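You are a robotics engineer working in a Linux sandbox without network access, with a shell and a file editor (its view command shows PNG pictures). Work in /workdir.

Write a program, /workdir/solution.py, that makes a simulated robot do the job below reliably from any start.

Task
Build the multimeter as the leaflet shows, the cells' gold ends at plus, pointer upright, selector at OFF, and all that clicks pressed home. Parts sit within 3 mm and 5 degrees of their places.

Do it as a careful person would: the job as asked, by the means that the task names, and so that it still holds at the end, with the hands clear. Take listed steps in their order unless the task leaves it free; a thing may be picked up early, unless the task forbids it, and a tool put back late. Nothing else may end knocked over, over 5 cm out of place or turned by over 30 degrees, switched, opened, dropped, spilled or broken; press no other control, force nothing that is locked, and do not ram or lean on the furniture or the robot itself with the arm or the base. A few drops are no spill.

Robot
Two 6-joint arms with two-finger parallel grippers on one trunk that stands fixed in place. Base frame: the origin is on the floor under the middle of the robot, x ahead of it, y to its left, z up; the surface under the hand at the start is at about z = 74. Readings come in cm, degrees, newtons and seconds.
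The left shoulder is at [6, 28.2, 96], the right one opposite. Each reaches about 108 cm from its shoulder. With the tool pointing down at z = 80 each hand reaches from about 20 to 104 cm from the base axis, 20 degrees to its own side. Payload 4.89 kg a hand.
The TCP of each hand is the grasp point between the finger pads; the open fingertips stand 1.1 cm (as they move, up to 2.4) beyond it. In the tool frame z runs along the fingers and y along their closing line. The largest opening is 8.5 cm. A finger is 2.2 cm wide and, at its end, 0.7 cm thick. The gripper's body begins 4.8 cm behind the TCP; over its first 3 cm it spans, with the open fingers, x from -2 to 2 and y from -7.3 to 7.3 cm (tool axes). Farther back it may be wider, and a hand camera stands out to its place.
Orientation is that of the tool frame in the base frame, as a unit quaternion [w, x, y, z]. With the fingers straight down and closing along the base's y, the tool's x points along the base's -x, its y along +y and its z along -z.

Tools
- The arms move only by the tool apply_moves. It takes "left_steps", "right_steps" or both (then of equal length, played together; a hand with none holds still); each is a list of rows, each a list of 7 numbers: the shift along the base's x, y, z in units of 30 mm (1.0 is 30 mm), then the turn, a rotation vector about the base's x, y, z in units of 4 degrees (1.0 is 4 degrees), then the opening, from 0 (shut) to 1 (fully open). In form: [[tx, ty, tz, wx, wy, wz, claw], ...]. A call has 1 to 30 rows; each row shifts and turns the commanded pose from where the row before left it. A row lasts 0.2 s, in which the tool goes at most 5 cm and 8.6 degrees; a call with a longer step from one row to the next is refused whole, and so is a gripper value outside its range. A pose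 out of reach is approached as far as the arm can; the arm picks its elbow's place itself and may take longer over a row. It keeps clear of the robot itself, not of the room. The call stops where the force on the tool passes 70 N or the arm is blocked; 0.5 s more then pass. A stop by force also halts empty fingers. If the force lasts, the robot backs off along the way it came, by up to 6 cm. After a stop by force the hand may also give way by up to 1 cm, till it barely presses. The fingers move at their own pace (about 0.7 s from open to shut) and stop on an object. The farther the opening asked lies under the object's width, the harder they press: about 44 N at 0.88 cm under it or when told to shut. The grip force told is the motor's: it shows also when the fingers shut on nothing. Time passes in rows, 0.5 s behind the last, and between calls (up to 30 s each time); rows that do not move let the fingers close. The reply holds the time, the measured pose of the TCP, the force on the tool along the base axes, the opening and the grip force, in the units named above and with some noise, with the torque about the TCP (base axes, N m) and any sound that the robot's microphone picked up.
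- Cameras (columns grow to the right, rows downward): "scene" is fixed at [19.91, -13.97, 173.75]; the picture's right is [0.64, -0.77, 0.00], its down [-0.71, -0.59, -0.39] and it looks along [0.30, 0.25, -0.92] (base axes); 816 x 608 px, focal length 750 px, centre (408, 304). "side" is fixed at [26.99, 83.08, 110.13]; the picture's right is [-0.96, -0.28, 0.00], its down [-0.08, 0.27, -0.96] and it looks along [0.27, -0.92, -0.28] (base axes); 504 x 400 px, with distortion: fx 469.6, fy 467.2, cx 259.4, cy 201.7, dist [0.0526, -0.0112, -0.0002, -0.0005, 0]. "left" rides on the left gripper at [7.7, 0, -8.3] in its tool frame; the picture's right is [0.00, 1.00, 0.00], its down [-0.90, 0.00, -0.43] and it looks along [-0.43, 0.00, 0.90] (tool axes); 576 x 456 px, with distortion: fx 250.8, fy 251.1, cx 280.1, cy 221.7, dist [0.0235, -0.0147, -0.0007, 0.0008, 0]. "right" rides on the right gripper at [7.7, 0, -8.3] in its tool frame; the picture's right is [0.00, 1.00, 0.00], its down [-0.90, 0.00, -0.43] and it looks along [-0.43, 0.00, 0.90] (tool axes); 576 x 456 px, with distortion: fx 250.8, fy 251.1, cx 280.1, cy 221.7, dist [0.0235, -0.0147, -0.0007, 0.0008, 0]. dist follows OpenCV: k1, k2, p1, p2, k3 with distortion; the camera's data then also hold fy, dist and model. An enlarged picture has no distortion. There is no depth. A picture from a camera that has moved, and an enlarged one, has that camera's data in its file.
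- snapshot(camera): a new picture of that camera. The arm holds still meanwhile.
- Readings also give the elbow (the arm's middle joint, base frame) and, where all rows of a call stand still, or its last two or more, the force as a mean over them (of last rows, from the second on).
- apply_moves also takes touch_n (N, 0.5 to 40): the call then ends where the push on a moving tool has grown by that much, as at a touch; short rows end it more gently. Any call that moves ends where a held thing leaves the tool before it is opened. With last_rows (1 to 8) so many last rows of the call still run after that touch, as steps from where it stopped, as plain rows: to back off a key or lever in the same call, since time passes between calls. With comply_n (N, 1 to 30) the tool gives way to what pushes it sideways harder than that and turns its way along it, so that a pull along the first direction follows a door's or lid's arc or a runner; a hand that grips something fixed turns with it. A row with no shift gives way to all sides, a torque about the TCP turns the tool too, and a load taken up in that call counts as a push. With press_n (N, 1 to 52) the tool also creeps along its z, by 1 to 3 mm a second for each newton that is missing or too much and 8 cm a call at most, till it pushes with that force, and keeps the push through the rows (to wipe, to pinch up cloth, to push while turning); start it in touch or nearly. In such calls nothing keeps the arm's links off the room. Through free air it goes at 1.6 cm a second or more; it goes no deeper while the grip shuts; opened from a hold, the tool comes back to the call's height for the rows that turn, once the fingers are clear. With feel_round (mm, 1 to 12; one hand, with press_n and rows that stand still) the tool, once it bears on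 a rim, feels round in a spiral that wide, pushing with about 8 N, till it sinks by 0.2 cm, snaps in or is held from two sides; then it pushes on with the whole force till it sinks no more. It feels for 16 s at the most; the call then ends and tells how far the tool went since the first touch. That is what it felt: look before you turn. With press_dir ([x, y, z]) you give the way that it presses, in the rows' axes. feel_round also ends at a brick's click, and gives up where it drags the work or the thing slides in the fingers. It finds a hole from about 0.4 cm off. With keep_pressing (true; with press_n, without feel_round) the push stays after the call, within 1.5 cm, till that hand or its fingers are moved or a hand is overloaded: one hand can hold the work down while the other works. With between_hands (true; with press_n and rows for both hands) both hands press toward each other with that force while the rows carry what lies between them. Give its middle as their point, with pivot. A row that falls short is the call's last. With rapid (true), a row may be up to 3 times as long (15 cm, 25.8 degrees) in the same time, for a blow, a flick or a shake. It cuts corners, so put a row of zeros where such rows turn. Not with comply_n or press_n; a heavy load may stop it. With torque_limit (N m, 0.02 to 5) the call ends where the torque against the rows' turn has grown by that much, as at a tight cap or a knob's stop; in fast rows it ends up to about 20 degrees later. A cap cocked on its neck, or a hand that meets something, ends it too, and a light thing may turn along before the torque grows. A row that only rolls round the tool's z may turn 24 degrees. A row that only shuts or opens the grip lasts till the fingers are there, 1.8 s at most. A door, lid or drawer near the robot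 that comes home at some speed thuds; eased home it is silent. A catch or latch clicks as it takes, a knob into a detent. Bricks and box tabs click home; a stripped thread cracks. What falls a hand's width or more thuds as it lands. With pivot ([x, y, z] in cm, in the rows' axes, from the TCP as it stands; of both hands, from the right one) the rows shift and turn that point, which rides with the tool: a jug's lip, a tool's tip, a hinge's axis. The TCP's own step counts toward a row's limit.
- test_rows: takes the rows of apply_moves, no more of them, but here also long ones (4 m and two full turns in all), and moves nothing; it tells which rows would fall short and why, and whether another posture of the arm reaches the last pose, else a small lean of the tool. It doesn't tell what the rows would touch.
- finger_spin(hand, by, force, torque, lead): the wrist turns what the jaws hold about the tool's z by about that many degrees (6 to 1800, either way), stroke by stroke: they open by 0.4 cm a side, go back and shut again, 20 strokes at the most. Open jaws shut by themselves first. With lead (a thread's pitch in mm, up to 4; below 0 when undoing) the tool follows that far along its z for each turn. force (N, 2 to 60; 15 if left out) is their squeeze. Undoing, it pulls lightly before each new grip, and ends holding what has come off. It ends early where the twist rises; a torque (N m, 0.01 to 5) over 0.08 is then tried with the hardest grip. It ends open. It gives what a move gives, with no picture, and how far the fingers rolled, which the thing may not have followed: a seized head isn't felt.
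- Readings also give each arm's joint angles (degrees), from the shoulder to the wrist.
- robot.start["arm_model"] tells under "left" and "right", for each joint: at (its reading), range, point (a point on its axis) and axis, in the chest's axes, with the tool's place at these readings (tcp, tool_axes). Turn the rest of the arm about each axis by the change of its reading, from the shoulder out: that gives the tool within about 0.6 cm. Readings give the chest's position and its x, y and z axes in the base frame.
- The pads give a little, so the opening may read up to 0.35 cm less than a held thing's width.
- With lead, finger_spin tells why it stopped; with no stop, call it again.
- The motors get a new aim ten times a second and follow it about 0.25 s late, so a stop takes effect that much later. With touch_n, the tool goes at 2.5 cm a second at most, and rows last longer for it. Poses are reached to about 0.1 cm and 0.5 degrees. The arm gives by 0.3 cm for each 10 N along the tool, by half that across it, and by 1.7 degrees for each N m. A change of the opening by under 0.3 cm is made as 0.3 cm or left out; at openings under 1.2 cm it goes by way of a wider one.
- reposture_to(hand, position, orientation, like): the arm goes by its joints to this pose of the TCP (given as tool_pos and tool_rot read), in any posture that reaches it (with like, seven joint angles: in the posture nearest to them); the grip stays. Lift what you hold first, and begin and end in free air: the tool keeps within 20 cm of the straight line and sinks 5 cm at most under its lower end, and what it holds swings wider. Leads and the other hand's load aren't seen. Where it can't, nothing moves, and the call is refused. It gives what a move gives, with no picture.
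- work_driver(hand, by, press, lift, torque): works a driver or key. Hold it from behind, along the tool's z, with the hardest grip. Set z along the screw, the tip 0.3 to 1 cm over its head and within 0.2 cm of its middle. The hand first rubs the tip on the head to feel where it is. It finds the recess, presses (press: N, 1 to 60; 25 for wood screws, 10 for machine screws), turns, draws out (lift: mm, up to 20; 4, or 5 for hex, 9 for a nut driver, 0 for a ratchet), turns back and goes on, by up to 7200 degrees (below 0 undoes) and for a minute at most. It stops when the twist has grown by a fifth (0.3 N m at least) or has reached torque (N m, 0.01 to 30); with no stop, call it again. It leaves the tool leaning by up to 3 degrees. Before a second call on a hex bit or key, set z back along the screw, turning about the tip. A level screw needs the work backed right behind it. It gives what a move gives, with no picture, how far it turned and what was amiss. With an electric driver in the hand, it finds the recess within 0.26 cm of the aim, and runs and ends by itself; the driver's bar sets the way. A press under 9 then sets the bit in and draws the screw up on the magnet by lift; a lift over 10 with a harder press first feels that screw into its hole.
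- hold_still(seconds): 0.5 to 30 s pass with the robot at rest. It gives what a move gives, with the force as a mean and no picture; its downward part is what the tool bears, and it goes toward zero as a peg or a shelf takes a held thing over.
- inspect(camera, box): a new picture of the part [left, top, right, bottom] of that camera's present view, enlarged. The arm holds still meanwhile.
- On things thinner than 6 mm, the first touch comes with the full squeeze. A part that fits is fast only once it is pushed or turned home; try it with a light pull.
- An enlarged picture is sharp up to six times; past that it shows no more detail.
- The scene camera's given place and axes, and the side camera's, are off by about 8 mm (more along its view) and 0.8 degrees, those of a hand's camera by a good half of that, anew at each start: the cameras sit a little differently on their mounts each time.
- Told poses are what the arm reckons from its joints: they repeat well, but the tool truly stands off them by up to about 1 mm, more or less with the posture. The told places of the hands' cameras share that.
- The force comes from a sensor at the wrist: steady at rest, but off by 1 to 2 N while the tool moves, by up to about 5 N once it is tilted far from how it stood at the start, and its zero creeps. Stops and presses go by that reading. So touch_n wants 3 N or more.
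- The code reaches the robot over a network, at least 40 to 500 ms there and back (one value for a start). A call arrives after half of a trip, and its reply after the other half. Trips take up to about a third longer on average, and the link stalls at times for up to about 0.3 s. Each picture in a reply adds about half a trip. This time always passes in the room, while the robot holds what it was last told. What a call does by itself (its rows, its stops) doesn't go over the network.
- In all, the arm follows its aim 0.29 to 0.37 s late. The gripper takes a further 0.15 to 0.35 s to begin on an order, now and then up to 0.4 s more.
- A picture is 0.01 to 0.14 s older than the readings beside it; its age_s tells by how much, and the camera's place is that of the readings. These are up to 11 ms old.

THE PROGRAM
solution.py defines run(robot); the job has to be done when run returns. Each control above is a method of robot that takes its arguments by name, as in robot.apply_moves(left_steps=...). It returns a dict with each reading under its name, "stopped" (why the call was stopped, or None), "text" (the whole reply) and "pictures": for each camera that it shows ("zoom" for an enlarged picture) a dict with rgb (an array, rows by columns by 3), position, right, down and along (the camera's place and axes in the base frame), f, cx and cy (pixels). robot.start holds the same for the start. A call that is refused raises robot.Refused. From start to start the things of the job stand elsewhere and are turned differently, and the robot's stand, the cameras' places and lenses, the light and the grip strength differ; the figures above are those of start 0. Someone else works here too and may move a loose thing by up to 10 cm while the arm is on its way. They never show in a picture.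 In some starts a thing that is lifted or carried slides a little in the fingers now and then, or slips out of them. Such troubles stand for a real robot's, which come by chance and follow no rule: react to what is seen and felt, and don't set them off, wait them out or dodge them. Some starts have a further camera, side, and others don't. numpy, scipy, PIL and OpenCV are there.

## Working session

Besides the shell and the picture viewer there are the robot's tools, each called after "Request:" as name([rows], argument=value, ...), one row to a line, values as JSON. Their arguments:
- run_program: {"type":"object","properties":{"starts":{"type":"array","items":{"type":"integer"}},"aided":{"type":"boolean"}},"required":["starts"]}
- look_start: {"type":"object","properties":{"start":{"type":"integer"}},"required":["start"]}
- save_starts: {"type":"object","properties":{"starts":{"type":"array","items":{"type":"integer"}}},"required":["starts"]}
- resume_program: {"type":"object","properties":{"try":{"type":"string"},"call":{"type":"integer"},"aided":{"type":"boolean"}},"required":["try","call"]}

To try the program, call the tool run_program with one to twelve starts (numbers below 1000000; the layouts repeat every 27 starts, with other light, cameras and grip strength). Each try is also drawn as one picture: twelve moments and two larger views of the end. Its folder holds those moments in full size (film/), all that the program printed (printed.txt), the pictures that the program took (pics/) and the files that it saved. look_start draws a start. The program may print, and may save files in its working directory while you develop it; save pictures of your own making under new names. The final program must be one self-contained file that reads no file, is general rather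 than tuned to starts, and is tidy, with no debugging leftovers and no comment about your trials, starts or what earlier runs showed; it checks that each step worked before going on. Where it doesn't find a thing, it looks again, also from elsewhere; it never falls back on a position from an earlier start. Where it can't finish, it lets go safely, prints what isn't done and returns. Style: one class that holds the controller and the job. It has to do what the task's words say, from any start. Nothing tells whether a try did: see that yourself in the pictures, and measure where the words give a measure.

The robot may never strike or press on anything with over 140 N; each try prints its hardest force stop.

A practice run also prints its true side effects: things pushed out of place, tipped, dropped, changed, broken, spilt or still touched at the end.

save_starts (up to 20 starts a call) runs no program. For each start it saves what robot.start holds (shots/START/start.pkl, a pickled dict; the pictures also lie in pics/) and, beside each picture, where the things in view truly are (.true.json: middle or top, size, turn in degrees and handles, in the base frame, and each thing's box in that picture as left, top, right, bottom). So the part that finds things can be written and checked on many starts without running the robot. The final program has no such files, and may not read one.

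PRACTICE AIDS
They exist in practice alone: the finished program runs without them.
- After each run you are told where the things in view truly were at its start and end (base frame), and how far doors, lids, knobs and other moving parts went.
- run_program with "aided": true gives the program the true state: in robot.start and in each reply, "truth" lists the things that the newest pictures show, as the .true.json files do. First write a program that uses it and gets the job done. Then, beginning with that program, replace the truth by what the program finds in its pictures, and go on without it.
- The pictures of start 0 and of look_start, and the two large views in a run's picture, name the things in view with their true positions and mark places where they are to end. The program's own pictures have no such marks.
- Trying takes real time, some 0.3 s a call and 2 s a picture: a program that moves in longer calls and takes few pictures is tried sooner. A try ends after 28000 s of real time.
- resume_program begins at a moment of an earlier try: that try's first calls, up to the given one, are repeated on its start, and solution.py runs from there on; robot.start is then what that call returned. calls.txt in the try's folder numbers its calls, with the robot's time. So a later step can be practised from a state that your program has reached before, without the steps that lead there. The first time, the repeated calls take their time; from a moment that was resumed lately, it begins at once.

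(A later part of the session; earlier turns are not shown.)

```bash
cd /workdir && cat src/e_plan.py dev.py
```

```text
# ---------------------------------------------------------------- the arms

def arm_chain(start, side):
    model = start['arm_model'][side]
    chest = frame(start['chest position'], np.array(start['chest axes']).T)
    real = np.linalg.norm(model['axis'], axis=1) > 0.5
    return Record(real=real, at=np.array(model['at'])[real], limits=np.array(model['range'])[real],
                  points=carry(chest, model['point'])[real], axes=unit(np.array(model['axis'])[real] @ chest[:3, :3].T),
                  tool=tool_pose(start, side))


def tool_pose(readings, side):
    return frame(readings[side + '_tool_pos'], Rotation.from_quat(np.roll(readings[side + '_tool_rot'], -1)).as_matrix())


def posture(chain, angles):
    pose, points, axes = np.eye(4), [], []
    spins = Rotation.from_rotvec(np.radians(angles - chain.at)[:, None] * chain.axes).as_matrix()
    for point, axis, spin in zip(chain.points, chain.axes, spins):
        points.append(carry(pose, point))
        axes.append(pose[:3, :3] @ axis)
        pose = pose @ frame(point - spin @ point, spin)
    return Record(angles=angles, points=np.array(points), axes=np.array(axes), tool=pose @ chain.tool)


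def posture_for(chain, tool, seed=None):
    """The posture that brings the hand to this pose, well inside the joints' ranges, or None."""
    angles = np.array(chain.at if seed is None else seed)
    for _ in range(14):
        arm = posture(chain, angles)
        pointing = arm.tool[:3, 2]
        error = np.r_[tool[:3, 3] - arm.tool[:3, 3], 20 * np.cross(pointing, tool[:3, 2])]
        if np.linalg.norm(error) < 0.2:
            roll = rotation_vector(tool[:3, :3] @ arm.tool[:3, :3].T) @ arm.axes[5]
            angles[5] = (angles[5] + roll + 180) % 360 - 180
            inside = (angles > chain.limits[:, 0] + 8) & (angles < chain.limits[:, 1] - 8)
            return posture(chain, angles) if inside.all() and angles[2] > 20 and 12 < angles[4] < 168 else None
        tipping = arm.axes[:5] - np.outer(arm.axes[:5] @ pointing, pointing)
        rates = np.hstack([np.cross(arm.axes[:5], arm.tool[:3, 3] - arm.points[:5]), 20 * tipping])
        step = np.degrees(np.linalg.solve(rates @ rates.T + np.eye(5), rates @ error))
        angles[:5] += step / max(1, np.abs(step).max() / 25)
    return None


def limbs(arm):
    """Rods that cover an arm from its elbow to its wrist."""
    corners = [*arm.points[2:5], carry(arm.tool, -24 * Z)]
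    rods = [placed(stack([rod(BLACK, 11, (-5, np.linalg.norm(b - a) + 5))]), frame(a, swing(Z, unit(b - a))))
            for a, b in zip(corners, corners[1:])]
    return joined(rods)


@functools.lru_cache(None)
def probes(width, spare):
    """Points on the gripper as it closes by so much a side on this width, and the extra room each needs."""
    tip, outer = tip_reach(width), width / 2 + spare + 0.655
    points = [skin_of(box(0, 2.2, (s * width / 2, s * outer), span), step)
              for s in PAIR for span, step in (((tip - 1.5, tip), 0.28), ((tip - 3.75, tip - 2), 0.6))]
    points += [skin_of(solid, max(0.6, 0.15 * (tip - solid.centre[2])))
               for solid in gripper_solids(width + 2 * spare)[4:] + [camera_solid()]]
    points = np.concatenate(points)
    return Record(points=points, room=np.clip(0.1 * (tip - 2 - points[:, 2]), 0, 1))


def clearance(arm, width, spare, solids):
    """The least gap between the solids and an arm with its gripper."""
    hand = probes(round(width, 2), spare)
    corners = np.array([(arm.points[2] + arm.points[3]) / 2, *arm.points[3:5], carry(arm.tool, -24 * Z)])
    spine = np.linspace(corners[:-1], corners[1:], 4).reshape(-1, 3)
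    close = nearby(solids, carry(arm.tool, -8 * Z), 19)
    return min((gaps(close, carry(arm.tool, hand.points)).min(0, initial=9) - hand.room).min(), gaps(solids, spine).min() - 6.5)


# ---------------------------------------------------------------- choosing how to take a part

def grip(x, y, z, closing=Y, spin=0):
    """A block within a part that can be pinched. Its patch lies midway between the pads."""
    block, axes = box(0, x, y, z), swing(Y, closing)
    half, axes = np.abs(block.half @ axes), turn(Z, spin) @ axes
    patch = np.stack(np.meshgrid(*[spaced(h, max(0.08, h / 12)) for h in half * (1, 0, 1)]), -1).reshape(-1, 3)
    return Record(axes=axes, width=2 * half[1], patch=patch @ axes.T + block.centre)


def cylinder_grips(diameter, span):
    return [grip(0, diameter, span), grip(0.8 * diameter, 0.8 * diameter, span, Z)]


def block_grips(x, y, z, closings):
    return [grip(x, y, z, closing) for closing in closings]


GRIPS = dict(
    first_cell=[grip(0, 1.45, (-2.4, 2.3)), grip(0.5, 0.5, 5.0, Z)], movement=block_grips(3.6, 1.98, (0, 1.6), (X, Y)),
    battery=block_grips(4.8, 1.7, (0, 2.6), (X, Y)), board=[grip(10.4, 4.2, (0, 0.3))],
    trimmer=[grip(1.4, 1.4, (0, 1.3)), grip(0, 0.6, (1.3, 2.9))], buzzer=cylinder_grips(1.4, (0, 1.4)),
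    fuse=[grip(0, 0.58, 3.1), grip(0.5, 0.5, 3.16, Z)], rotor=cylinder_grips(2.46, (0, 1.2)),
    scale=[grip(10.4, 4.4, (0, 0.25))], panel=[grip(11.7, 5.2, (0, 3.2))], window=[grip(11.7, 5.2, (0, 4.38))],
    pointer=[grip(0, 1.3, (0, 0.9), Y, spin) for spin in range(0, 180, 15)] + [grip(1, 1, (0, 0.9), Z)],
    cover=[grip(4.7, 1.2, (3.2, 4.3)), grip(11.7, 5.2, (0, 3.2))], wheel=cylinder_grips(1.7, (0, 1.4)),
    red_jack=[grip(0, 1.4, (0.7, 1.9)), grip(0.6, 0.6, (0, 1.9), Z)],
    selector=[grip(0.9, 3.15, (1.1, 2.12), X)] + [grip(0, 3.4, (0, 1.1), Y, spin) for spin in range(0, 180, 30)])
GRIPS.update(second_cell=GRIPS['first_cell'], black_jack=GRIPS['red_jack'])
# How many turns about its z leave a part as it was.
FOLDS = dict(first_cell=24, second_cell=24, fuse=24, buzzer=24, rotor=24, wheel=24, red_jack=24, black_jack=24,
             trimmer=4, battery=2, window=2, cover=2)
SPARE = 0.2


def symmetries(kind):
    count = FOLDS.get(kind, 1)
    spins = [frame(axes=turn(Z, 360 / count * k)) for k in range(count)]
    return np.array(spins + [spin @ frame(axes=turn(X, 180)) for spin in spins if kind == 'fuse'])


def lean_cost(axes):
    """What it costs to lean the tool and to tip its closing line."""
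    lean = np.degrees(np.arccos(np.clip(-axes[..., 2, 2], -1, 1)))
    skew = np.degrees(np.arcsin(np.minimum(np.abs(axes[..., 2, 1]), 1)))
    return np.where((lean < 77) & (skew < 40), 0.4 * (lean / 70) ** 2 + 0.002 * lean + 0.5 * (skew / 30) ** 2, np.inf)


def room_cost(gap):
    return np.where(gap > 0.04, 1.2 * np.clip(1 - gap / 0.24, 0, 1) ** 2, np.inf)


def tip_gaps(solids, poses, width, spare, swell=0.0):
    """The gap between the solids and the fingers' ends, for many poses of the tool."""
    tip, across = tip_reach(width) + swell, np.array([0, 0.5, 1]) * (spare + 0.655) + width / 2
    points = np.array([(x * (1.1 + swell), s * y, tip - z) for s in PAIR for y in across
                       for z, xs in ((0, np.linspace(-1, 1, 7)), (0.7, PAIR), (1.5, PAIR)) for x in xs])
    found = [np.zeros(0)]
    for first in range(0, len(poses), 128):
        some = poses[first:first + 128]
        spots = (points @ some[:, :3, :3].transpose(0, 2, 1) + some[:, None, :3, 3]).reshape(-1, 3)
        middle = spots.mean(0)
        close = nearby(solids, middle, np.linalg.norm(spots - middle, axis=1).max() + 0.4)
        found.append(gaps(close, spots).min(0, initial=1).reshape(len(some), -1).min(1))
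    return np.concatenate(found)


def pinches(model, grasp, axes):
    """Poses of the tool, in the part's frame and with these axes, that pinch the part firmly, with their costs."""
    centre = grasp.patch.mean(0)
    local = (grasp.patch - centre) @ axes
    wide, deep = local[:, 0].max(), local[:, 2].max()
    depth = np.array([0.15, 0.25, 0.35, 0.45, 0.55, 0.7, 0.85, 1.0, 1.2, 1.5, 1.9])
    x, z = (v.reshape(-1, 1) for v in np.meshgrid(np.linspace(-1, 1, 15) * (wide + 0.7), depth[depth < 2 * deep + 0.75] - deep))
    inside = np.minimum(z - local[:, 2], 1.1 - np.abs(local[:, 0] - x))
    share = np.clip(inside / 0.1, 1e-6, 1)
    share /= share.sum(1, keepdims=True)
    touch = share @ local
    spread = np.sqrt(12 * np.maximum(share @ np.sum(local ** 2, 1) - np.sum(touch ** 2, 1), 0))
    firm = np.clip(inside.max(1) / 0.45, 0, 1) * np.minimum(0.15 + spread, 1)
    cost = (1.6 * (1 - firm) ** 2 + 0.06 * np.linalg.norm(touch @ axes.T + centre - model.middle, axis=1)
            + 0.12 * np.abs(x[:, 0] - touch[:, 0]))
    holds = np.array([frame(centre + axes @ (u, 0, v - tip_reach(grasp.width)), axes) for u, v in zip(x[:, 0], z[:, 0])])
    pads = stack(gripper_solids(grasp.width + 0.1)[:4])
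    pads.half = pads.half + (0.06, 0, 0.06)
    keep = [k for k in np.flatnonzero(firm > 0.2) if gaps(pads, carry(inverse(holds[k]), model.skin)).min() > 0]
    return holds[keep], cost[keep]


def plan_transfer(kind, pose, goals_for, solids, chains):
    """The cheapest way for one hand to take the part from its pose to one of the goals, or None.
    For each grip, goals_for gives the part's possible poses, their costs and a weight for leaning there."""
    model, starts, options = SHAPES[kind], pose @ symmetries(kind), []
    solids = chosen(solids, ~solids.flat)
    for grasp in GRIPS[kind]:
        goals, costs, weight = goals_for(grasp)
        for slant in range(0, 360, 10):
            axes = grasp.axes @ turn(Y, slant)
            leans = lean_cost(starts[:, :3, :3] @ axes), costs + weight * lean_cost(goals[:, :3, :3] @ axes)
            options.append((sum(lean.min() for lean in leans), grasp, axes, (starts, goals), leans))
    best = Record(cost=8.0)
    for bound, grasp, axes, ends, leans in sorted(options, key=lambda option: option[0]):
        if bound > best.cost - 0.15:
            break
        holds, own = pinches(model, grasp, axes)
        tables = []
        for poses, lean in zip(ends, leans):
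            table = np.full((len(holds), len(poses)), np.inf)
            floor = own + sum(t.min(1) for t in tables) + (0 if tables else leans[1].min())
            rows, columns = np.nonzero(floor[:, None] + lean < best.cost)
            table[rows, columns] = lean[columns] + room_cost(tip_gaps(solids, poses[columns] @ holds[rows], grasp.width, SPARE))
            tables.append(table)
        totals = own + sum(table.min(1) for table in tables)
        for k, side, flip in itertools.product(np.argsort(totals)[:3], chains, (0, 180)):
            if totals[k] < best.cost - 0.05:
                hold = holds[k] @ frame(axes=turn(Z, flip))
                take, put = (best_stance(chains[side], poses, hold, lean, table[k], grasp.width, solids)
                             for poses, lean, table in zip(ends, leans, tables))
                if own[k] + take.cost + put.cost < best.cost:
                    best = Record(cost=own[k] + take.cost + put.cost, side=side, hold=hold, width=grasp.width, take=take, put=put)
    return best if best.cost < 8 else None


def best_stance(chain, poses, hold, leans, bounds, width, solids):
    """Of the part's equivalent poses, the one where the whole arm holds it most at ease."""
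    best = Record(cost=np.inf)
    order = np.argsort(bounds + 0.02 * (poses @ hold)[:, 0, 0] + 0.02)
    for k in order[:12]:
        if bounds[k] >= best.cost - 0.03:
            continue
        arm = posture_for(chain, poses[k] @ hold)
        if arm and posture_for(chain, shifted(arm.tool, 6 * Z), arm.angles):
            gap = clearance(arm, width, SPARE, solids)
            across = max(0, -arm.tool[1, 3] * np.sign(chain.points[0, 1]))
            cost = leans[k] + room_cost(gap) + 0.15 * (arm.angles[5] / 170) ** 2 + 0.01 * across
            if cost < best.cost:
                best = Record(cost=cost, part=poses[k], arm=arm, gap=gap)
    return best


def free_spot(bench, solids, near):
    """A roomy place on the mat, not far from the given point."""
    points = level_grid(bench, np.arange(-28, 29), np.arange(-15, 8), 0).reshape(-1, 3)
    standing = chosen(solids, ~solids.flat & (solids.tone > TABLE))
    room = np.min([gaps(standing, points + height * Z).min(0) for height in (0.2, 2.5)], 0)
    return points[np.argmax(np.minimum(room, 5.5) - 0.03 * np.linalg.norm(points - near, axis=1))]


def rests_at(model, spot, axes):
    """The poses, one for each heading, in which a part turned this way just clears the mat at the spot."""
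    place = -axes @ model.middle * (1, 1, 0) + (0.04 - (model.skin @ axes.T)[:, 2].min()) * Z
    return [frame(spot, turn(Z, yaw)) @ frame(place, axes) for yaw in range(0, 360, 30)]


# ================================================================ development only
import pickle, time, traceback, re
np.set_printoptions(precision=2, suppress=True, linewidth=200)
NAMES={'meter case':'case','block battery':'battery','switch rotor':'rotor','scale plate':'scale','round cell':'cell','battery cover':'cover','range board':'board','meter fuse':'fuse','buzzer':'buzzer','zero trimmer':'trimmer','range panel':'panel','range selector':'selector','zero wheel':'wheel','red jack':'red_jack','black jack':'black_jack'}
class Spy:
    def __init__(s, r): s.r=r; s.start=r.start; s.Refused=r.Refused; s.n=0; s.truth={}; s.log=open('log.txt','w')
    def note(s,*a): print('#%d'%s.n,*a,file=s.log,flush=True)
    def __getattr__(s, name):
        def call(**k):
            z=getattr(s.r,name)(**k); s.n+=1
            if z.get('truth'): s.truth=z['truth']
            if name!='inspect':
                o={a:b for a,b in k.items() if 'steps' not in a}; hs=[h for h in SIDES if h+'_steps' in k] or SIDES
                extra=[l for l in z['text'].split('\n') if l and not re.match(r'(t:|left_|right_|chest|left joints|right joints)',l)]
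                if o or extra or z['stopped'] or name!='apply_moves' or not np.any(np.array(k[hs[0]+'_steps'])[:,:6]):
                    s.note('   ',name if name!='apply_moves' else '',o or '',*[(h[0],z[h+'_tool_pos'],'F',z[h+'_contact_force'],'w',z[h+'_width'],z[h+'_finger_force']) for h in hs],extra or '')
            return z
        return call
def overlay(v,items):
    im=np.clip(v.image[...,::-1],0,255); im=(255*(im/255)**.75).astype('u1').copy()
    for k,(m,T) in enumerate(items):
        S=joined([v.hand]+[placed(chosen(a.solids,~a.solids.flat),b) for j,(a,b) in enumerate(items) if j!=k])
        s=outline(m,T,v,S)
        if len(s.points)<3: continue
        o,d,px=edge_offsets(v,s,.04)
        for i,p in enumerate(pixels(v,s.points)): cv2.circle(im,(int(p[0]*8),int(p[1]*8)),6,(0,0,255) if abs(o[i])>.025+.6*px or d[i]<.1 else (0,255,0),-1,cv2.LINE_AA,3)
    return im
def rel(a,b):
    d=inverse(a)@b; return '%s %s'%(a[:3,:3]@d[:3,3] @ DEV.parts['case'][:3,:3], rotation_vector(b[:3,:3]@a[:3,:3].T)@DEV.parts['case'][:3,:3])
_adjust=adjust
def adjust(bodies,rigs,windows,screens=None):
    before=[b.pose for b in bodies]; views=[[Record(**vars(v)) for v in r.views] for r in rigs]; saved=[Record(**vars(b)) for b in bodies]
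    _adjust(bodies,rigs,windows,screens)
    who=traceback.extract_stack()[-2].name
    if who in('pick','sight','sight_part'):
        DEV.robot.note('  fit',who,*['[%s m%.2f n%d]'%(rel(p,b.pose),b.match,b.count) for p,b in zip(before,bodies)],'cam',*['%s%s'%(r.offset[:3,3],rotation_vector(r.offset[:3,:3])) for r in rigs[1:]])
        tag='%04d_%s_%s'%(DEV.robot.n,DEV.now,who)
        ims=[cv2.resize(overlay(v,[(b.model,b.pose) for b in bodies]),(576,454)) for r in rigs for v in r.views]
        cv2.imwrite(tag+'.jpg',np.hstack(ims))
        for vs in views:
            for v in vs: v.image=v.image.astype('f2')
        if SAVE: pickle.dump(dict(views=views,bodies=saved,stiff=[r.stiffness for r in rigs],after=[b.pose for b in bodies],screens=screens,parts=dict(DEV.parts),seated=list(DEV.seated),tools={h:DEV.tool(h) for h in SIDES},widths={h:DEV.width(h) for h in SIDES}),open(tag+'.pkl','wb'))
SAVE=True
class Dev(MeterBuilder):
    now=''
    def dump(s):
        pickle.dump(dict(parts=s.parts,seated=s.seated,bench=s.bench,leaflet=s.leaflet,hands=s.hands,n=s.robot.n),open('state_%04d.pkl'%s.robot.n,'wb'))
    def get_ready(s):
        if RESUME: return
        super().get_ready(); s.robot.note('ready; bench',s.bench[:3,3],'missing',[k for k in SEATS if k not in s.parts]); s.against_truth()
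    def against_truth(s,only=None):
        for t in s.robot.truth['things'] if isinstance(s.robot.truth,dict) else s.robot.truth:
            k=NAMES.get(t['name']); ks=[n for n in s.parts if n==k or k=='cell' and 'cell' in n]
            if not ks: continue
            k=min(ks,key=lambda n:np.linalg.norm(s.middle(n)-t['centre']))
            if only is None or k==only: s.robot.note('  truth',k,'err',s.middle(k)-t['centre'],'tilt %.0f vs %.0f'%(angle_between(s.parts[k][:3,2],Z),t['tilt']),'in case',carry(inverse(s.parts['case']),t['centre']))
    def fit(s,kind):
        if kind in s.seated: return
        s.now=kind; s.dump(); s.robot.note('=====',kind,'t',s.readings['t'],'cpu %.0f'%time.process_time()); r=super().fit(kind)
        if kind in s.parts: s.robot.note('  result',kind,rel(nearest_equivalent(kind,s.seat_of(kind),s.parts[kind]),s.parts[kind])); s.against_truth(kind)
        if kind==LAST: raise KeyboardInterrupt
        return r
    def look_closely(s,kind):
        old=s.parts[kind]; v=super().look_closely(kind); s.robot.note('  close',kind,'moved',s.middle(kind)-carry(old,SHAPES[kind].middle),'tilt %.0f'%angle_between(s.parts[kind][:3,2],Z))
        cv2.imwrite('%04d_%s_top.jpg'%(s.robot.n,kind),overlay(v,[(SHAPES[kind],s.parts[kind])])); return v
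    def plan(s,kind):
        p=super().plan(kind); lean=lambda a:angle_between(a.arm.tool[:3,2],-Z)
        s.robot.note('  plan %s%.1f %s lean %.0f/%.0f gap %.2f/%.2f w%.2f'%('S' if p.final else 'R',p.cost,p.side,lean(p.take),lean(p.put),p.take.gap,p.put.gap,p.width),'tip',carry(p.hold,tip_reach(p.width)*Z)); return p
def run(robot):
    global DEV
    if RESUME:
        DEV=Dev.__new__(Dev); DEV.robot=Spy(robot); DEV.readings=robot.start; vars(DEV).update(pickle.loads(RESUME)); DEV.robot.n=DEV.n
    else: DEV=Dev(Spy(robot))
    try: DEV.build()
    except KeyboardInterrupt: pass
    except Exception: DEV.robot.note(traceback.format_exc()); print(traceback.format_exc()[-600:])
```

```bash
cd /workdir && cat src/c_fit.py src/d_find.py
```

```text
# ---------------------------------------------------------------- fitting models to pictures

def pixels(view, points):
    local = (points - view.pose[:3, 3]) @ view.pose[:3, :3]
    return local[..., :2] / np.maximum(local[..., 2:], 1e-3) * view.focal + view.centre


def rays_through(view, spots):
    local = (np.asarray(spots, float) - view.centre) / view.focal
    return np.concatenate([local, np.ones_like(local[..., :1])], -1) @ view.pose[:3, :3].T


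def within(view, spots, margin=2):
    return ((spots > margin) & (spots < np.array(view.image.shape[1::-1]) - 1 - margin)).all(-1)


def sample(image, spots):
    flat = spots.reshape(len(spots), -1, 2).astype('f4')
    values = cv2.remap(image, flat, None, cv2.INTER_LINEAR, borderMode=cv2.BORDER_REPLICATE)
    return values.reshape(spots.shape[:-1] + image.shape[2:])


def outline(model, pose, view, screens):
    """The model's edges as this view sees them: points, the directions across and along them, and
    their tones. Screens are other solids that may hide them."""
    edge, eye = model.edges, carry(inverse(pose), view.pose[:3, 3])
    sight = unit(eye - edge.core)
    first, second = np.sum(edge.one * sight, 1), np.sum(edge.two * sight, 1)
    across = unit(np.cross(edge.tangent, sight))
    across[(np.sum(across * (edge.one + edge.two), 1) < 0) & ~edge.flank] *= -1
    rim = (first * second < 0) | edge.flank
    points = edge.core + edge.radius[:, None] * np.where(rim[:, None], across, unit(edge.one + edge.two))
    keep = ((np.maximum(first, second) > 0.05) | edge.flank) & (np.abs(np.sum(edge.tangent * sight, 1)) < 0.97)
    seen = Record(points=carry(pose, points), across=across @ pose[:3, :3].T, along=edge.tangent @ pose[:3, :3].T,
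                  rim=rim, print=np.sum(edge.one * edge.two, 1) > 0.9, tone=edge.tone)
    seen = chosen(seen, keep & within(view, pixels(view, seen.points), 4))
    eye = view.pose[:3, 3]
    own = placed(chosen(model.solids, ~model.solids.flat), pose)
    rays = seen.points + 0.04 * seen.across * seen.rim[:, None] - eye
    clear = depths(own, eye, rays).min(0) > 1 - 0.12 / np.linalg.norm(rays, axis=1)
    if screens is not None and len(screens.half):
        for side in (-0.06, 0.06):
            rays = seen.points + side * seen.across - eye
            clear &= depths(screens, eye, rays).min(0) > 1 - 0.25 / np.linalg.norm(rays, axis=1)
    return chosen(seen, clear)


def edge_offsets(view, seen, window):
    """How far across each model edge the picture's edge lies, and how distinct that is (0 to 1)."""
    pixel = np.median((seen.points - view.pose[:3, 3]) @ view.pose[:3, 2]) / view.focal
    window = max(window, 2.5 * pixel)
    step = max(0.8 * pixel, window / 14)
    offsets = np.arange(-np.ceil(window / step) - 2, np.ceil(window / step) + 3) * step
    points = (seen.points[:, None, None] + offsets[:, None, None] * seen.across[:, None, None]
              + np.array([-2, 0, 2])[:, None] * pixel * seen.along[:, None, None])
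    colours = sample(view.image, pixels(view, points)).mean(2)
    contrast = np.linalg.norm(colours[:, 2:] - colours[:, :-2], axis=2)
    left, middle, right = contrast[:, :-2], contrast[:, 1:-1], contrast[:, 2:]
    offsets = offsets[2:-2]
    strength = middle / (colours[:, 2:-2].mean(2) + 25)
    merit = np.sqrt(strength) * np.exp(-(offsets / window) ** 2) * ((middle >= left) & (middle > right))
    best = np.arange(len(merit)), merit.argmax(1)
    between = 0.5 * (right - left)[best] / np.maximum((2 * middle - left - right)[best], 1e-6)
    distinct = np.clip((strength[best] - 0.035) / 0.15, 0, 1) * (merit[best] > 0)
    return offsets[best[1]] + np.clip(between, -0.5, 0.5) * step, distinct, pixel


def nudged(pose, change, about):
    """The pose after a small shift and a small turn (radians) about a point, in the base's axes."""
    spin = Rotation.from_rotvec(change[3:]).as_matrix()
    return frame(about + spin @ (pose[:3, 3] - about) + change[:3], spin @ pose[:3, :3])


def robust_solve(rows, offsets, weights, scale, stiffness, pull):
    """Least squares that plays down outliers, with springs that pull the unknowns toward given values."""
    change = np.zeros(rows.shape[1])
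    for spread in (3 * scale, 2 * scale, scale, scale):
        trust = weights / (1 + ((offsets - rows @ change) / spread) ** 2) ** 2 / (3 * scale) ** 2
        change = np.linalg.solve(rows.T @ (rows * trust[:, None]) + stiffness,
                                 rows.T @ (offsets * trust) + stiffness @ pull)
    return change


def slide(view, seen, reach):
    """The shift across the line of sight that lays these edges best on the picture's edges."""
    spots = pixels(view, seen.points)
    normals = unit(pixels(view, seen.points + 0.01 * seen.across) - spots)
    depth = np.median((seen.points - view.pose[:3, 3]) @ view.pose[:3, 2])
    radius = reach * view.focal / depth
    step = max(1.5, radius / 20)
    image = np.log(cv2.GaussianBlur(view.image, (0, 0), 0.6 * step) + 25)
    line = np.arange(-radius, radius + step, step)
    shifts = np.stack(np.meshgrid(line, line), -1).reshape(-1, 1, 2)
    few = slice(None, None, 1 + len(spots) // 250)
    ahead, behind = (sample(image, spots[few] + s * step * normals[few] + shifts) for s in PAIR)
    merit = np.minimum(np.linalg.norm(ahead - behind, axis=2), 0.5).mean(1)
    merit *= 1 - 0.1 * np.sum(shifts[:, 0] ** 2, 1) / radius ** 2
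    return view.pose[:3, :2] @ shifts[merit.argmax(), 0] * depth / view.focal


def body(model, pose, give=(5, 60), axes=np.eye(3)):
    """A model to be fitted. Give tells how far it may be off, in cm and degrees along the given axes."""
    shift, spin = (np.ones(3) * amount for amount in give)
    stiffness = np.zeros((6, 6))
    stiffness[:3, :3] = axes / shift ** 2 @ axes.T
    stiffness[3:, 3:] = axes / np.radians(spin) ** 2 @ axes.T
    return Record(model=model, pose=pose, expected=pose, stiffness=stiffness, match=0.0, count=0)


def rig(views, give=(0.001, 0.001)):
    """Views whose cameras are off by the same unknown amount. Each may carry fixed bodies as marks."""
    return Record(views=[Record(**vars(view)) for view in views], offset=np.eye(4),
                  stiffness=np.diag(np.repeat([give[0], np.radians(give[1])], 3) ** -2.0))


def adjust(bodies, rigs, windows, screens=None):
    """Fits bodies and cameras together to the edges in the pictures, in ever narrower windows.
    Each body's match is then the share of its edges that the pictures show where they should be."""
    size = 6 * (len(bodies) + len(rigs))
    for window in windows:
        rows, offsets, weights, hits = [np.zeros((0, size))], [[]], [[]], [[[]] for _ in bodies]
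        middles = [carry(b.pose, b.model.middle) for b in bodies]
        solids = [placed(chosen(b.model.solids, ~b.model.solids.flat), b.pose) for b in bodies]
        for r, cameras in enumerate(rigs, len(bodies)):
            for view in cameras.views:
                for k, thing in enumerate(bodies + getattr(view, 'marks', [])):
                    others = [s for j, s in enumerate(solids) if j != k] + [view.hand] + [screens] * (screens is not None)
                    seen = outline(thing.model, thing.pose, view, joined(others) if k < len(bodies) else None)
                    if len(seen.points) < 3:
                        continue
                    offset, distinct, pixel = edge_offsets(view, seen, window)
                    row = np.zeros((len(offset), size))
                    lever = np.cross(seen.points - view.pose[:3, 3], seen.across)
                    row[:, 6 * r:6 * r + 6] = -np.hstack([seen.across @ view.pose[:3, :3], lever @ view.pose[:3, :3]])
                    if k < len(bodies):
                        row[:, 6 * k:6 * k + 6] = np.hstack([seen.across, np.cross(seen.points - middles[k], seen.across)])
                        hits[k].append(((np.abs(offset) < 0.025 + 0.6 * pixel) & (distinct > 0.1))[seen.rim | seen.print])
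                    rows.append(row)
                    offsets.append(offset)
                    weights.append(distinct * np.where(seen.rim | seen.print, 1, 0.3) / (1 + (pixel / 0.03) ** 2))
        stiffness, pull = np.zeros((size, size)), []
        for k, item in enumerate(bodies + rigs):
            stiffness[6 * k:6 * k + 6, 6 * k:6 * k + 6] = item.stiffness
        for thing, middle in zip(bodies, middles):
            pull += [carry(thing.expected, thing.model.middle) - middle,
                     np.radians(rotation_vector(thing.expected[:3, :3] @ thing.pose[:3, :3].T))]
        for cameras in rigs:
            pull += [-cameras.offset[:3, 3], -np.radians(rotation_vector(cameras.offset[:3, :3]))]
        change = robust_solve(np.vstack(rows), np.concatenate(offsets), np.concatenate(weights), max(window / 3, 0.012),
                              stiffness, np.concatenate(pull)).reshape(-1, 6)
        for thing, middle, step, hit in zip(bodies, middles, change, hits):
            thing.pose, hit = nudged(thing.pose, step, middle), np.concatenate(hit)
            thing.match, thing.count = hit.sum() / (len(hit) + 3), len(hit)
        for cameras, step in zip(rigs, change[len(bodies):]):
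            step = nudged(np.eye(4), step, np.zeros(3))
            cameras.offset = cameras.offset @ step
            for view in cameras.views:
                view.pose = view.pose @ step


def agreement(model, pose, views):
    """The mean distinctness of the picture's edges right where the model has its edges."""
    marks = []
    for view in views:
        seen = outline(model, pose, view, None)
        offset, distinct, pixel = edge_offsets(view, seen, 0.04)
        marks.append(distinct * np.exp(-(offset / (0.01 + 0.5 * pixel)) ** 2))
    return np.concatenate(marks).mean()


def mount_from_pads(views):
    """How a hand's camera sits off its told place, from pictures of its own finger pads."""
    best = None
    for depth in np.linspace(-1.2, 1.2, 9):
        pads, first = views[0].marks[0], Record(**{**vars(views[0]), 'pose': views[0].pose @ frame(depth * Z)})
        start = frame(depth * Z - slide(first, outline(pads.model, pads.pose, first, None), 1.2) @ first.pose[:3, :3])
        cameras = rig(views, (0.5, 0.7))
        for view in cameras.views:
            view.pose = view.pose @ start
        adjust([], [cameras], (0.15, 0.1, 0.07, 0.05, 0.04, 0.03))
        merit = np.mean([agreement(view.marks[0].model, view.marks[0].pose, [view]) for view in cameras.views])
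        if best is None or merit > best[0]:
            best = merit, start @ cameras.offset
    return best


# ---------------------------------------------------------------- finding things by colour and shape

# Per tone: log brightness, log red/green and log blue/green relative to the mat, then their spreads.
COLOURS = np.array([
    [-0.22, 0.00, 0.00, 0.33, 0.028, 0.036], [-0.45, -0.21, 0.01, 0.38, 0.036, 0.040],
    [-0.40, 0.13, -0.13, 0.42, 0.045, 0.060], [-0.90, 1.00, 0.05, 0.55, 0.260, 0.130],
    [-0.48, -0.62, 0.78, 0.50, 0.200, 0.200], [-0.05, 0.15, -0.90, 0.55, 0.100, 0.330],
    [-0.50, 0.60, -0.45, 0.45, 0.170, 0.150], [-0.27, -0.75, -0.22, 0.45, 0.200, 0.110],
    [0.38, -0.06, 0.14, 0.24, 0.040, 0.055], [0.00, -0.07, 0.14, 0.45, 0.040, 0.055],
    [-0.30, -0.07, 0.15, 0.36, 0.035, 0.050], [-0.40, -0.10, 0.11, 0.33, 0.035, 0.045],
    [-0.75, -0.11, 0.08, 0.34, 0.035, 0.055], [-1.15, -0.06, 0.13, 0.38, 0.050, 0.090]], 'f4')
LEANING = [turn(Y, a) @ Z for a in (32, 90, 148)]
FACES = [Z, -Z, X, Y, -Y]
# Per kind: the directions in the part that may point up, and after how many degrees of yaw it looks the same.
RESTS = dict(
    case=[(Z, 360)], board=[(Z, 360)], scale=[(Z, 360)], panel=[(Z, 360)], cover=[(Z, 180)], window=[(Z, 180)],
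    battery=[(Z, 180), (Y, 180), (X, 180)],
    first_cell=[(turn(Y, a) @ Z, 360) for a in (68, 90, 112)] + [(Z, 1), (-Z, 1)],
    fuse=[(X, 180), (turn(Y, 70) @ Z, 360)],
    movement=[(up, 360) for up in FACES],
    selector=[(Z, 360), (-Z, 180)] + [(turn(axis, a) @ Z, 360) for axis in (X, Y) for a in (-32, 32)] + [(X, 360)],
    rotor=[(Z, 1), (turn(Y, 35) @ Z, 360), (X, 180)],
    trimmer=[(Z, 90)] + [(turn(Y, a) @ Z, 360) for a in (30, 62, 90, 115)],
    pointer=[(Z, 360), (-Z, 360)] + [(turn(axis, a) @ Z, 360) for axis in (X, Y) for a in (-28, 28)]
    + [(unit(s * X + 0.2 * Y), 360) for s in PAIR],
    wheel=[(Z, 1), (-Z, 1)] + [(up, 360) for up in LEANING], buzzer=[(Z, 1), (-Z, 1)] + [(up, 360) for up in LEANING],
    red_jack=[(-Z, 1)] + [(turn(Y, a) @ Z, 360) for a in (60, 90, 120)])
RESTS.update(black_jack=RESTS['red_jack'], second_cell=RESTS['first_cell'])
# Parts are told apart within these groups, the large ones first.
LOOKALIKES = (('case',), ('board',), ('scale',), ('panel', 'cover', 'window'), ('battery',), ('first_cell',),
              ('second_cell',), ('selector', 'movement', 'rotor'), ('trimmer',), ('wheel',),
              ('red_jack', 'pointer'), ('black_jack', 'buzzer'), ('fuse',))


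def colour_features(colours):
    logs = np.log(colours + 4.0)
    return np.stack([logs[..., 1], logs[..., 0] - logs[..., 1], logs[..., 2] - logs[..., 1]], -1)


def mat_colour(view, tint):
    """The features of the lit mat in this view, given the mat's tint in this camera."""
    features = colour_features(view.image[::4, ::4].reshape(-1, 3))
    for tone, gain in ((MAT, 0), (TABLE, 0.25)):
        alike = np.linalg.norm(features[:, 1:] - tint - COLOURS[tone, 1:3], axis=1) < 0.05
        if alike.mean() > 0.03:
            return np.r_[np.percentile(features[alike, 0], 70) + gain, tint]
    return np.r_[np.percentile(features[:, 0], 90), tint]


def evidence(view, spots):
    """For each spot how well its colour suits each tone (-1 to 1), and how unlike the bench it is (0 to 1)."""
    features = colour_features(sample(view.image, spots)) - view.white.astype('f4')
    noise = 1 + 0.5 * np.clip(-features[..., :1] - 0.5, 0, 1.5) * np.array([0, 1, 1], 'f4')
    distance = np.linalg.norm((features[..., None, :] - COLOURS[:, :3]) / COLOURS[:, 3:] / noise[..., None, :], axis=-1)
    ground = distance[..., :RED].min(-1)
    return np.clip((np.minimum(ground, 3.8)[..., None] - distance) / 1.2, -1, 1), np.clip((ground - 2) / 1.5, 0, 1)


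def level_grid(pose, xs, ys, z):
    return carry(pose, np.stack([*np.meshgrid(xs, ys), np.full((len(ys), len(xs)), z)], -1))


def first_hits(solids, eye, rays):
    """The distance and the tone of what each ray meets first; tone -1 where it meets nothing."""
    flat = rays.reshape(-1, 3)
    aim, sight = unit(unit(flat).mean(0)), solids.centre - eye
    size = np.degrees(np.arcsin(np.minimum(np.linalg.norm(solids.half, axis=1) / np.linalg.norm(sight, axis=1), 1)))
    solids = chosen(solids, angle_between(sight, aim) - size < angle_between(flat, aim).max())
    if not len(solids.half):
        return np.full(rays.shape[:-1], np.inf), np.full(rays.shape[:-1], -1)
    found = depths(solids, eye, flat)
    distance = found.min(0)
    return distance.reshape(rays.shape[:-1]), np.where(distance < np.inf, solids.tone[found.argmin(0)], -1).reshape(rays.shape[:-1])


def find_mat(views):
    """The bench's pose, from the mat: a redder rectangle on the green table."""
    xs, ys = np.arange(10, 100, 0.5), np.arange(-60, 60, 0.5)
    ground = level_grid(np.eye(4), xs, ys, 74.9)
    total, count = np.zeros(ground.shape[:2] + (3,)), np.zeros(ground.shape[:2] + (1,))
    for view in views:
        spots = pixels(view, ground)
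        shown = within(view, spots) & (first_hits(view.hand, view.pose[:3, 3], ground - view.pose[:3, 3])[1] < 0)
        features = colour_features(sample(view.image, spots))
        total += (features - np.median(features[shown], 0)) * shown[..., None]
        count += shown[..., None]
    redness = np.clip(total / np.maximum(count, 1), -0.15, 0.15)[..., 1].astype('f4')
    local = np.stack(np.meshgrid(*[np.arange(-40, 40.1, 0.5)] * 2), -1)
    best = None
    for yaw in np.arange(-114, -65, 1.5):
        x, y = np.moveaxis(local @ turn(Z, yaw)[:2, :2], -1, 0)
        border = np.maximum(np.abs(x) - 33, np.abs(y + 3) - 16.5)
        merit = cv2.filter2D(redness, -1, (-np.sign(border) * (np.abs(border) < 2.2)).astype('f4'), borderType=cv2.BORDER_CONSTANT)
        if best is None or merit.max() > best[0]:
            best = merit.max(), frame(ground.reshape(-1, 3)[merit.argmax()], turn(Z, yaw))
    return best[1]


def find_leaflet(views, bench):
    """The pose of the leaflet's lower edge: where the table turns white behind the mat."""
    xs, best = np.arange(-25, 31, 0.5), None
    for yaw, y in itertools.product(np.arange(-8, 8.1, 1), np.arange(14, 24, 0.25)):
        foot = bench @ frame((0, y, -0.9), turn(Z, yaw))
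        points, merit = level_grid(foot, xs, (-1.2, -0.4, 0.4), 0), 0
        for view in views:
            spots = pixels(view, points)
            light = np.log(sample(view.image, spots).min(-1) + 10)
            merit += np.clip(light[2] - light[:2].max(0), 0, 0.5)[within(view, spots).all(0)].sum()
        if best is None or merit > best[0]:
            best = merit, foot
    return best[1]


def mat_tint(views, bench):
    points = level_grid(bench, np.arange(-31, 31, 0.5), np.arange(-18, 12, 0.5), 0).reshape(-1, 1, 3)
    found = np.concatenate([colour_features(sample(v.image, pixels(v, points)))[within(v, pixels(v, points))] for v in views])
    tints = found[found[:, 0] > np.percentile(found[:, 0], 40), 1:]
    tint = np.median(tints, 0)
    for _ in range(3):
        tint = tints[np.linalg.norm(tints - tint, axis=1) < 0.06].mean(0)
    return tint


def colour_maps(view, points, known):
    """Evidence on a grid of points. Where known solids show, their colours count for no other thing."""
    eye, spots = view.pose[:3, 3], pixels(view, points)
    suits, strange = evidence(view, spots)
    distance, tone = first_hits(joined([known, view.hand]), eye, points - eye)
    taken = cv2.dilate((tone >= RED).astype('u1'), np.ones((3, 3), 'u1')) > 0
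    suits[taken] = np.minimum(suits[taken], -0.4)
    strange[taken] = 0
    return Record(suits=suits, strange=strange, shown=within(view, spots), distance=distance, rays=points - eye, eye=eye)


def seen_from_above(views, bench, known, height, step):
    """The views merged on a level grid: how well each point suits each tone, and whether something
    unknown lies there. The floor beyond the table's edge and thin slivers are left out."""
    ys = np.arange(-26, 20, step)
    points = level_grid(bench, np.arange(-43, 43, step), ys, height)
    total, weight = np.zeros(points.shape[:2] + (len(COLOURS) + 1,), 'f4'), np.zeros(points.shape[:2], 'f4')
    for view in views:
        rows, columns = np.nonzero(within(view, pixels(view, points)))
        if len(rows):
            part = np.s_[rows.min():rows.max() + 1, columns.min():columns.max() + 1]
            maps = colour_maps(view, points[part], known)
            share = maps.shown * unit(maps.rays)[..., 2] ** 12 * view.focal
            total[part] += share[..., None] * np.dstack([np.maximum(maps.suits, 0), maps.strange])
            weight[part] += share
    total /= np.maximum(weight, 1e-6)[..., None]
    floor = (((total[..., -1] > 0.3) | (weight == 0)) & (ys < -19.5)[:, None]).astype('u1')
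    floor = cv2.morphologyEx(floor, cv2.MORPH_OPEN, np.ones((1, int(14 / step)), 'u1'))
    total[cv2.dilate(floor, np.ones((5, 3), 'u1')) > 0] = 0
    strange = cv2.morphologyEx(np.ascontiguousarray(total[..., -1]), cv2.MORPH_OPEN, np.ones((2, 2), 'u1'))
    return Record(points=points, suits=total[..., :-1] * (strange > 0.1)[..., None], strange=strange)


def likely_places(kinds, views, bench, known):
    """The points on and around the mat where most of these kinds' colours gather."""
    step, shy = (0.2, 0.6) if SHAPES[kinds[0]].radius < 4 else (0.5, 0.4)
    height = dict(board=1.6, scale=1.5, panel=3.4, cover=3.4, window=3.4).get(kinds[0], 0.6)
    above, places = seen_from_above(views, bench, known, height, step), []
    for kind in kinds:
        model = SHAPES[kind]
        size = model.solids.half.prod(1) * ~model.solids.flat
        suits = (0.6 * above.suits[..., model.solids.tone[size.argmax()]] + 0.4 * above.suits[..., model.solids.tone].max(-1))
        inner = 0.8 * np.sqrt(np.prod(np.sort(np.ptp(model.skin, axis=0))[1:]) / np.pi) * (0.6 if kind == 'pointer' else 1)
        reach = int((model.radius + 1) / step) + 1
        radius = step * np.hypot(*np.mgrid[-reach:reach + 1, -reach:reach + 1])
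        core, ring = (radius < inner).astype('f4'), (np.abs(radius - model.radius - 0.6) < 0.4).astype('f4')
        merit = cv2.filter2D(suits, -1, core / core.sum()) - shy * cv2.filter2D(above.strange, -1, ring / ring.sum())
        for _ in range(len(kinds) + 2):
            row, column = np.unravel_index(merit.argmax(), merit.shape)
            if merit[row, column] > 0.06 and all(np.linalg.norm(above.points[row, column] - p) > 0.6 * model.radius for p in places):
                places.append(above.points[row, column])
            cv2.circle(merit, (int(column), int(row)), int(max(model.radius, 1.5) / step), -1, -1)
    return places


def facing_grid(view, point, half, step):
    """A square grid through the point that faces the camera."""
    line = np.arange(-int(half / step), int(half / step) + 1) * step
    axes = swing(view.pose[:3, 2], unit(point - view.pose[:3, 3])) @ view.pose[:3, :3]
    return level_grid(frame(point, axes), line, line, 0)


def grid_step(model):
    return np.clip(model.radius / 22, 0.07, 0.3)


def surround(tones, step):
    cover = (tones >= 0).astype('u1')
    near, far = (cv2.dilate(cover, cv2.getStructuringElement(cv2.MORPH_ELLIPSE, (2 * n + 1,) * 2))
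                 for n in (1, 2 + int(0.25 / step)))
    return far > near


def colour_match(model, pose, views, known):
    """How well the pictures' colours bear out this pose: 1 at best, below 0 if they speak against it."""
    total = weight = 0
    step, middle = grid_step(model), carry(pose, model.middle)
    for view in views:
        if within(view, pixels(view, middle), -0.5 * view.focal * model.radius / np.linalg.norm(middle - view.pose[:3, 3])):
            maps = colour_maps(view, facing_grid(view, middle, model.radius + 0.5, step), known)
            distance, tones = first_hits(placed(model.solids, pose), maps.eye, maps.rays)
            inside = (tones >= 0) & maps.shown & (distance < maps.distance + 0.02)
            ring = surround(tones, step) & maps.shown
            if inside.sum() > 0.3 * (tones >= 0).sum() and ring.any():
                suits = np.take_along_axis(maps.suits, np.maximum(tones, 0)[..., None], 2)[..., 0]
                share = inside.sum() * view.focal / np.linalg.norm(middle - maps.eye)
                rarity = np.bincount(tones[inside])[tones[inside]] ** -0.4
                total += share * (np.average(suits[inside], weights=rarity) - 1.5 * maps.strange[ring].mean())
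                weight += share
    return total / weight if weight else -1.0


def resting(model, pose, known):
    """The pose lowered or raised till the model lies on the known solids."""
    skin = carry(pose, model.skin[::1 + len(model.skin) // 400])
    solids = nearby(known, skin.mean(0), model.radius + 3)
    lift = -3.0
    for step in (0.4, 0.05):
        while lift < 5 and gaps(solids, skin + (lift + step) * Z).min(initial=1) < -0.25:
            lift += step
    return shifted(pose, (lift + 0.275) * Z)


def guesses(kind, point, view, known, count, slack):
    """Poses near the point whose pictures would best resemble this view."""
    model = SHAPES[kind]
    step = grid_step(model)
    margin = int(slack / step) + 1
    points = facing_grid(view, point, model.radius + 0.5 + margin * step, step)
    maps = colour_maps(view, points, known)
    suits, strange = np.where(maps.shown[..., None], maps.suits, 0), maps.strange * maps.shown
    rays, found = maps.rays[margin:-margin, margin:-margin], []
    for up, period in RESTS[kind]:
        for yaw in np.arange(0, period, 6 if model.radius > 4 else 12 if model.radius > 1.6 and up[2] > 0.99 else 18):
            axes = turn(Z, yaw) @ swing(up, Z)
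            pose = frame(point - axes @ model.middle, axes)
            tones = first_hits(placed(model.solids, pose), maps.eye, rays)[1]
            merit = -0.7 * cv2.matchTemplate(strange, surround(tones, step).astype('f4'), cv2.TM_CCORR)
            for tone in np.unique(tones[tones >= 0]):
                merit += cv2.matchTemplate(suits[..., tone], (tones == tone).astype('f4'), cv2.TM_CCORR)
            row, column = np.unravel_index(merit.argmax(), merit.shape)
            middle = points[row + len(rays) // 2, column + len(rays) // 2]
            found.append((merit.max(), shifted(pose, middle - point)))
    poses = []
    for _, pose in sorted(found, key=lambda guess: -guess[0]):
        if len(poses) < count and all(np.linalg.norm(rotation_vector(pose[:3, :3] @ p[:3, :3].T)) > 25 for p in poses):
            poses.append(pose)
    return poses


def on_ground(model, pose, eye, known):
    """The pose moved along the line of sight till the model lies on the known solids."""
    sight = carry(pose, model.middle) - eye
    for _ in range(2):
        pose = shifted(pose, sight / sight[2] * (resting(model, pose, known)[2, 3] - pose[2, 3]))
    return pose


def rate(kind, pose, views, known):
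    """Fits a pose to the views and rates it by colours and edges."""
    model = SHAPES[kind]
    large = model.radius > 4
    thing = body(model, pose, ((0.5, 0.5, 0.08), (1, 1, 10)) if large else ((0.35, 0.35, 0.2), 20))
    windows = (0.5,) * large + (0.3, 0.2, 0.14, 0.1, 0.07, 0.05)
    adjust([thing], [rig(views)], windows, nearby(known, carry(pose, model.middle), model.radius + 6))
    thing.kind, thing.colour = kind, colour_match(model, thing.pose, views, known)
    thing.merit = 0.5 * thing.colour + 0.5 * thing.match
    return thing


def recognise(kind, point, views, known, count=3):
    """The best fit of this kind of part near the point, or None if no view shows the place."""
    model = SHAPES[kind]
    views = [v for v in views if within(v, pixels(v, point), -60 * (model.radius > 4))]
    if not views:
        return None

    def worth(view):
        maps = colour_maps(view, facing_grid(view, point, model.radius, model.radius / 4), known)
        clear = maps.shown & (maps.distance > 1 - 1.2 / np.linalg.norm(point - maps.eye))
        return clear.mean() ** 3 * unit(point - maps.eye)[2] ** 2 * np.sqrt(view.focal / np.linalg.norm(point - maps.eye))

    views = sorted(views, key=worth, reverse=True)[:4]
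    poses = guesses(kind, point, views[0], known, count, 0.5 + 0.45 * model.radius)
    fits = [rate(kind, on_ground(model, pose, views[0].pose[:3, 3], known), views, known) for pose in poses]
    return max(fits, key=lambda thing: thing.merit)


def middle_of(thing):
    return carry(thing.pose, thing.model.middle)


def overlap(one, other):
    return gaps(placed(one.model.solids, one.pose), carry(other.pose, other.model.skin)).min() < -0.3 or (
        np.linalg.norm(middle_of(one) - middle_of(other)) < 0.5 * min(one.model.radius, other.model.radius))


def tell_apart(kinds, views, bench, known):
    """Finds parts that resemble each other, giving each the place that suits them all best."""
    places, options = likely_places(kinds, views, bench, known), []
    for kind in kinds:
        fits = []
        for point in places:
            if len(kinds) > 1 or not any(fit.merit > 0.75 for fit in fits):
                fits += filter(None, [recognise(kind, point, views, known)])
        options.append([fit for fit in fits if fit.merit > 0.33] + [None])
    choices = ([fit for fit in choice if fit] for choice in itertools.product(*options))
    return next(choice for choice in sorted(choices, key=lambda choice: -sum(fit.merit for fit in choice))
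                if not any(overlap(a, b) for a, b in itertools.combinations(choice, 2)))
```

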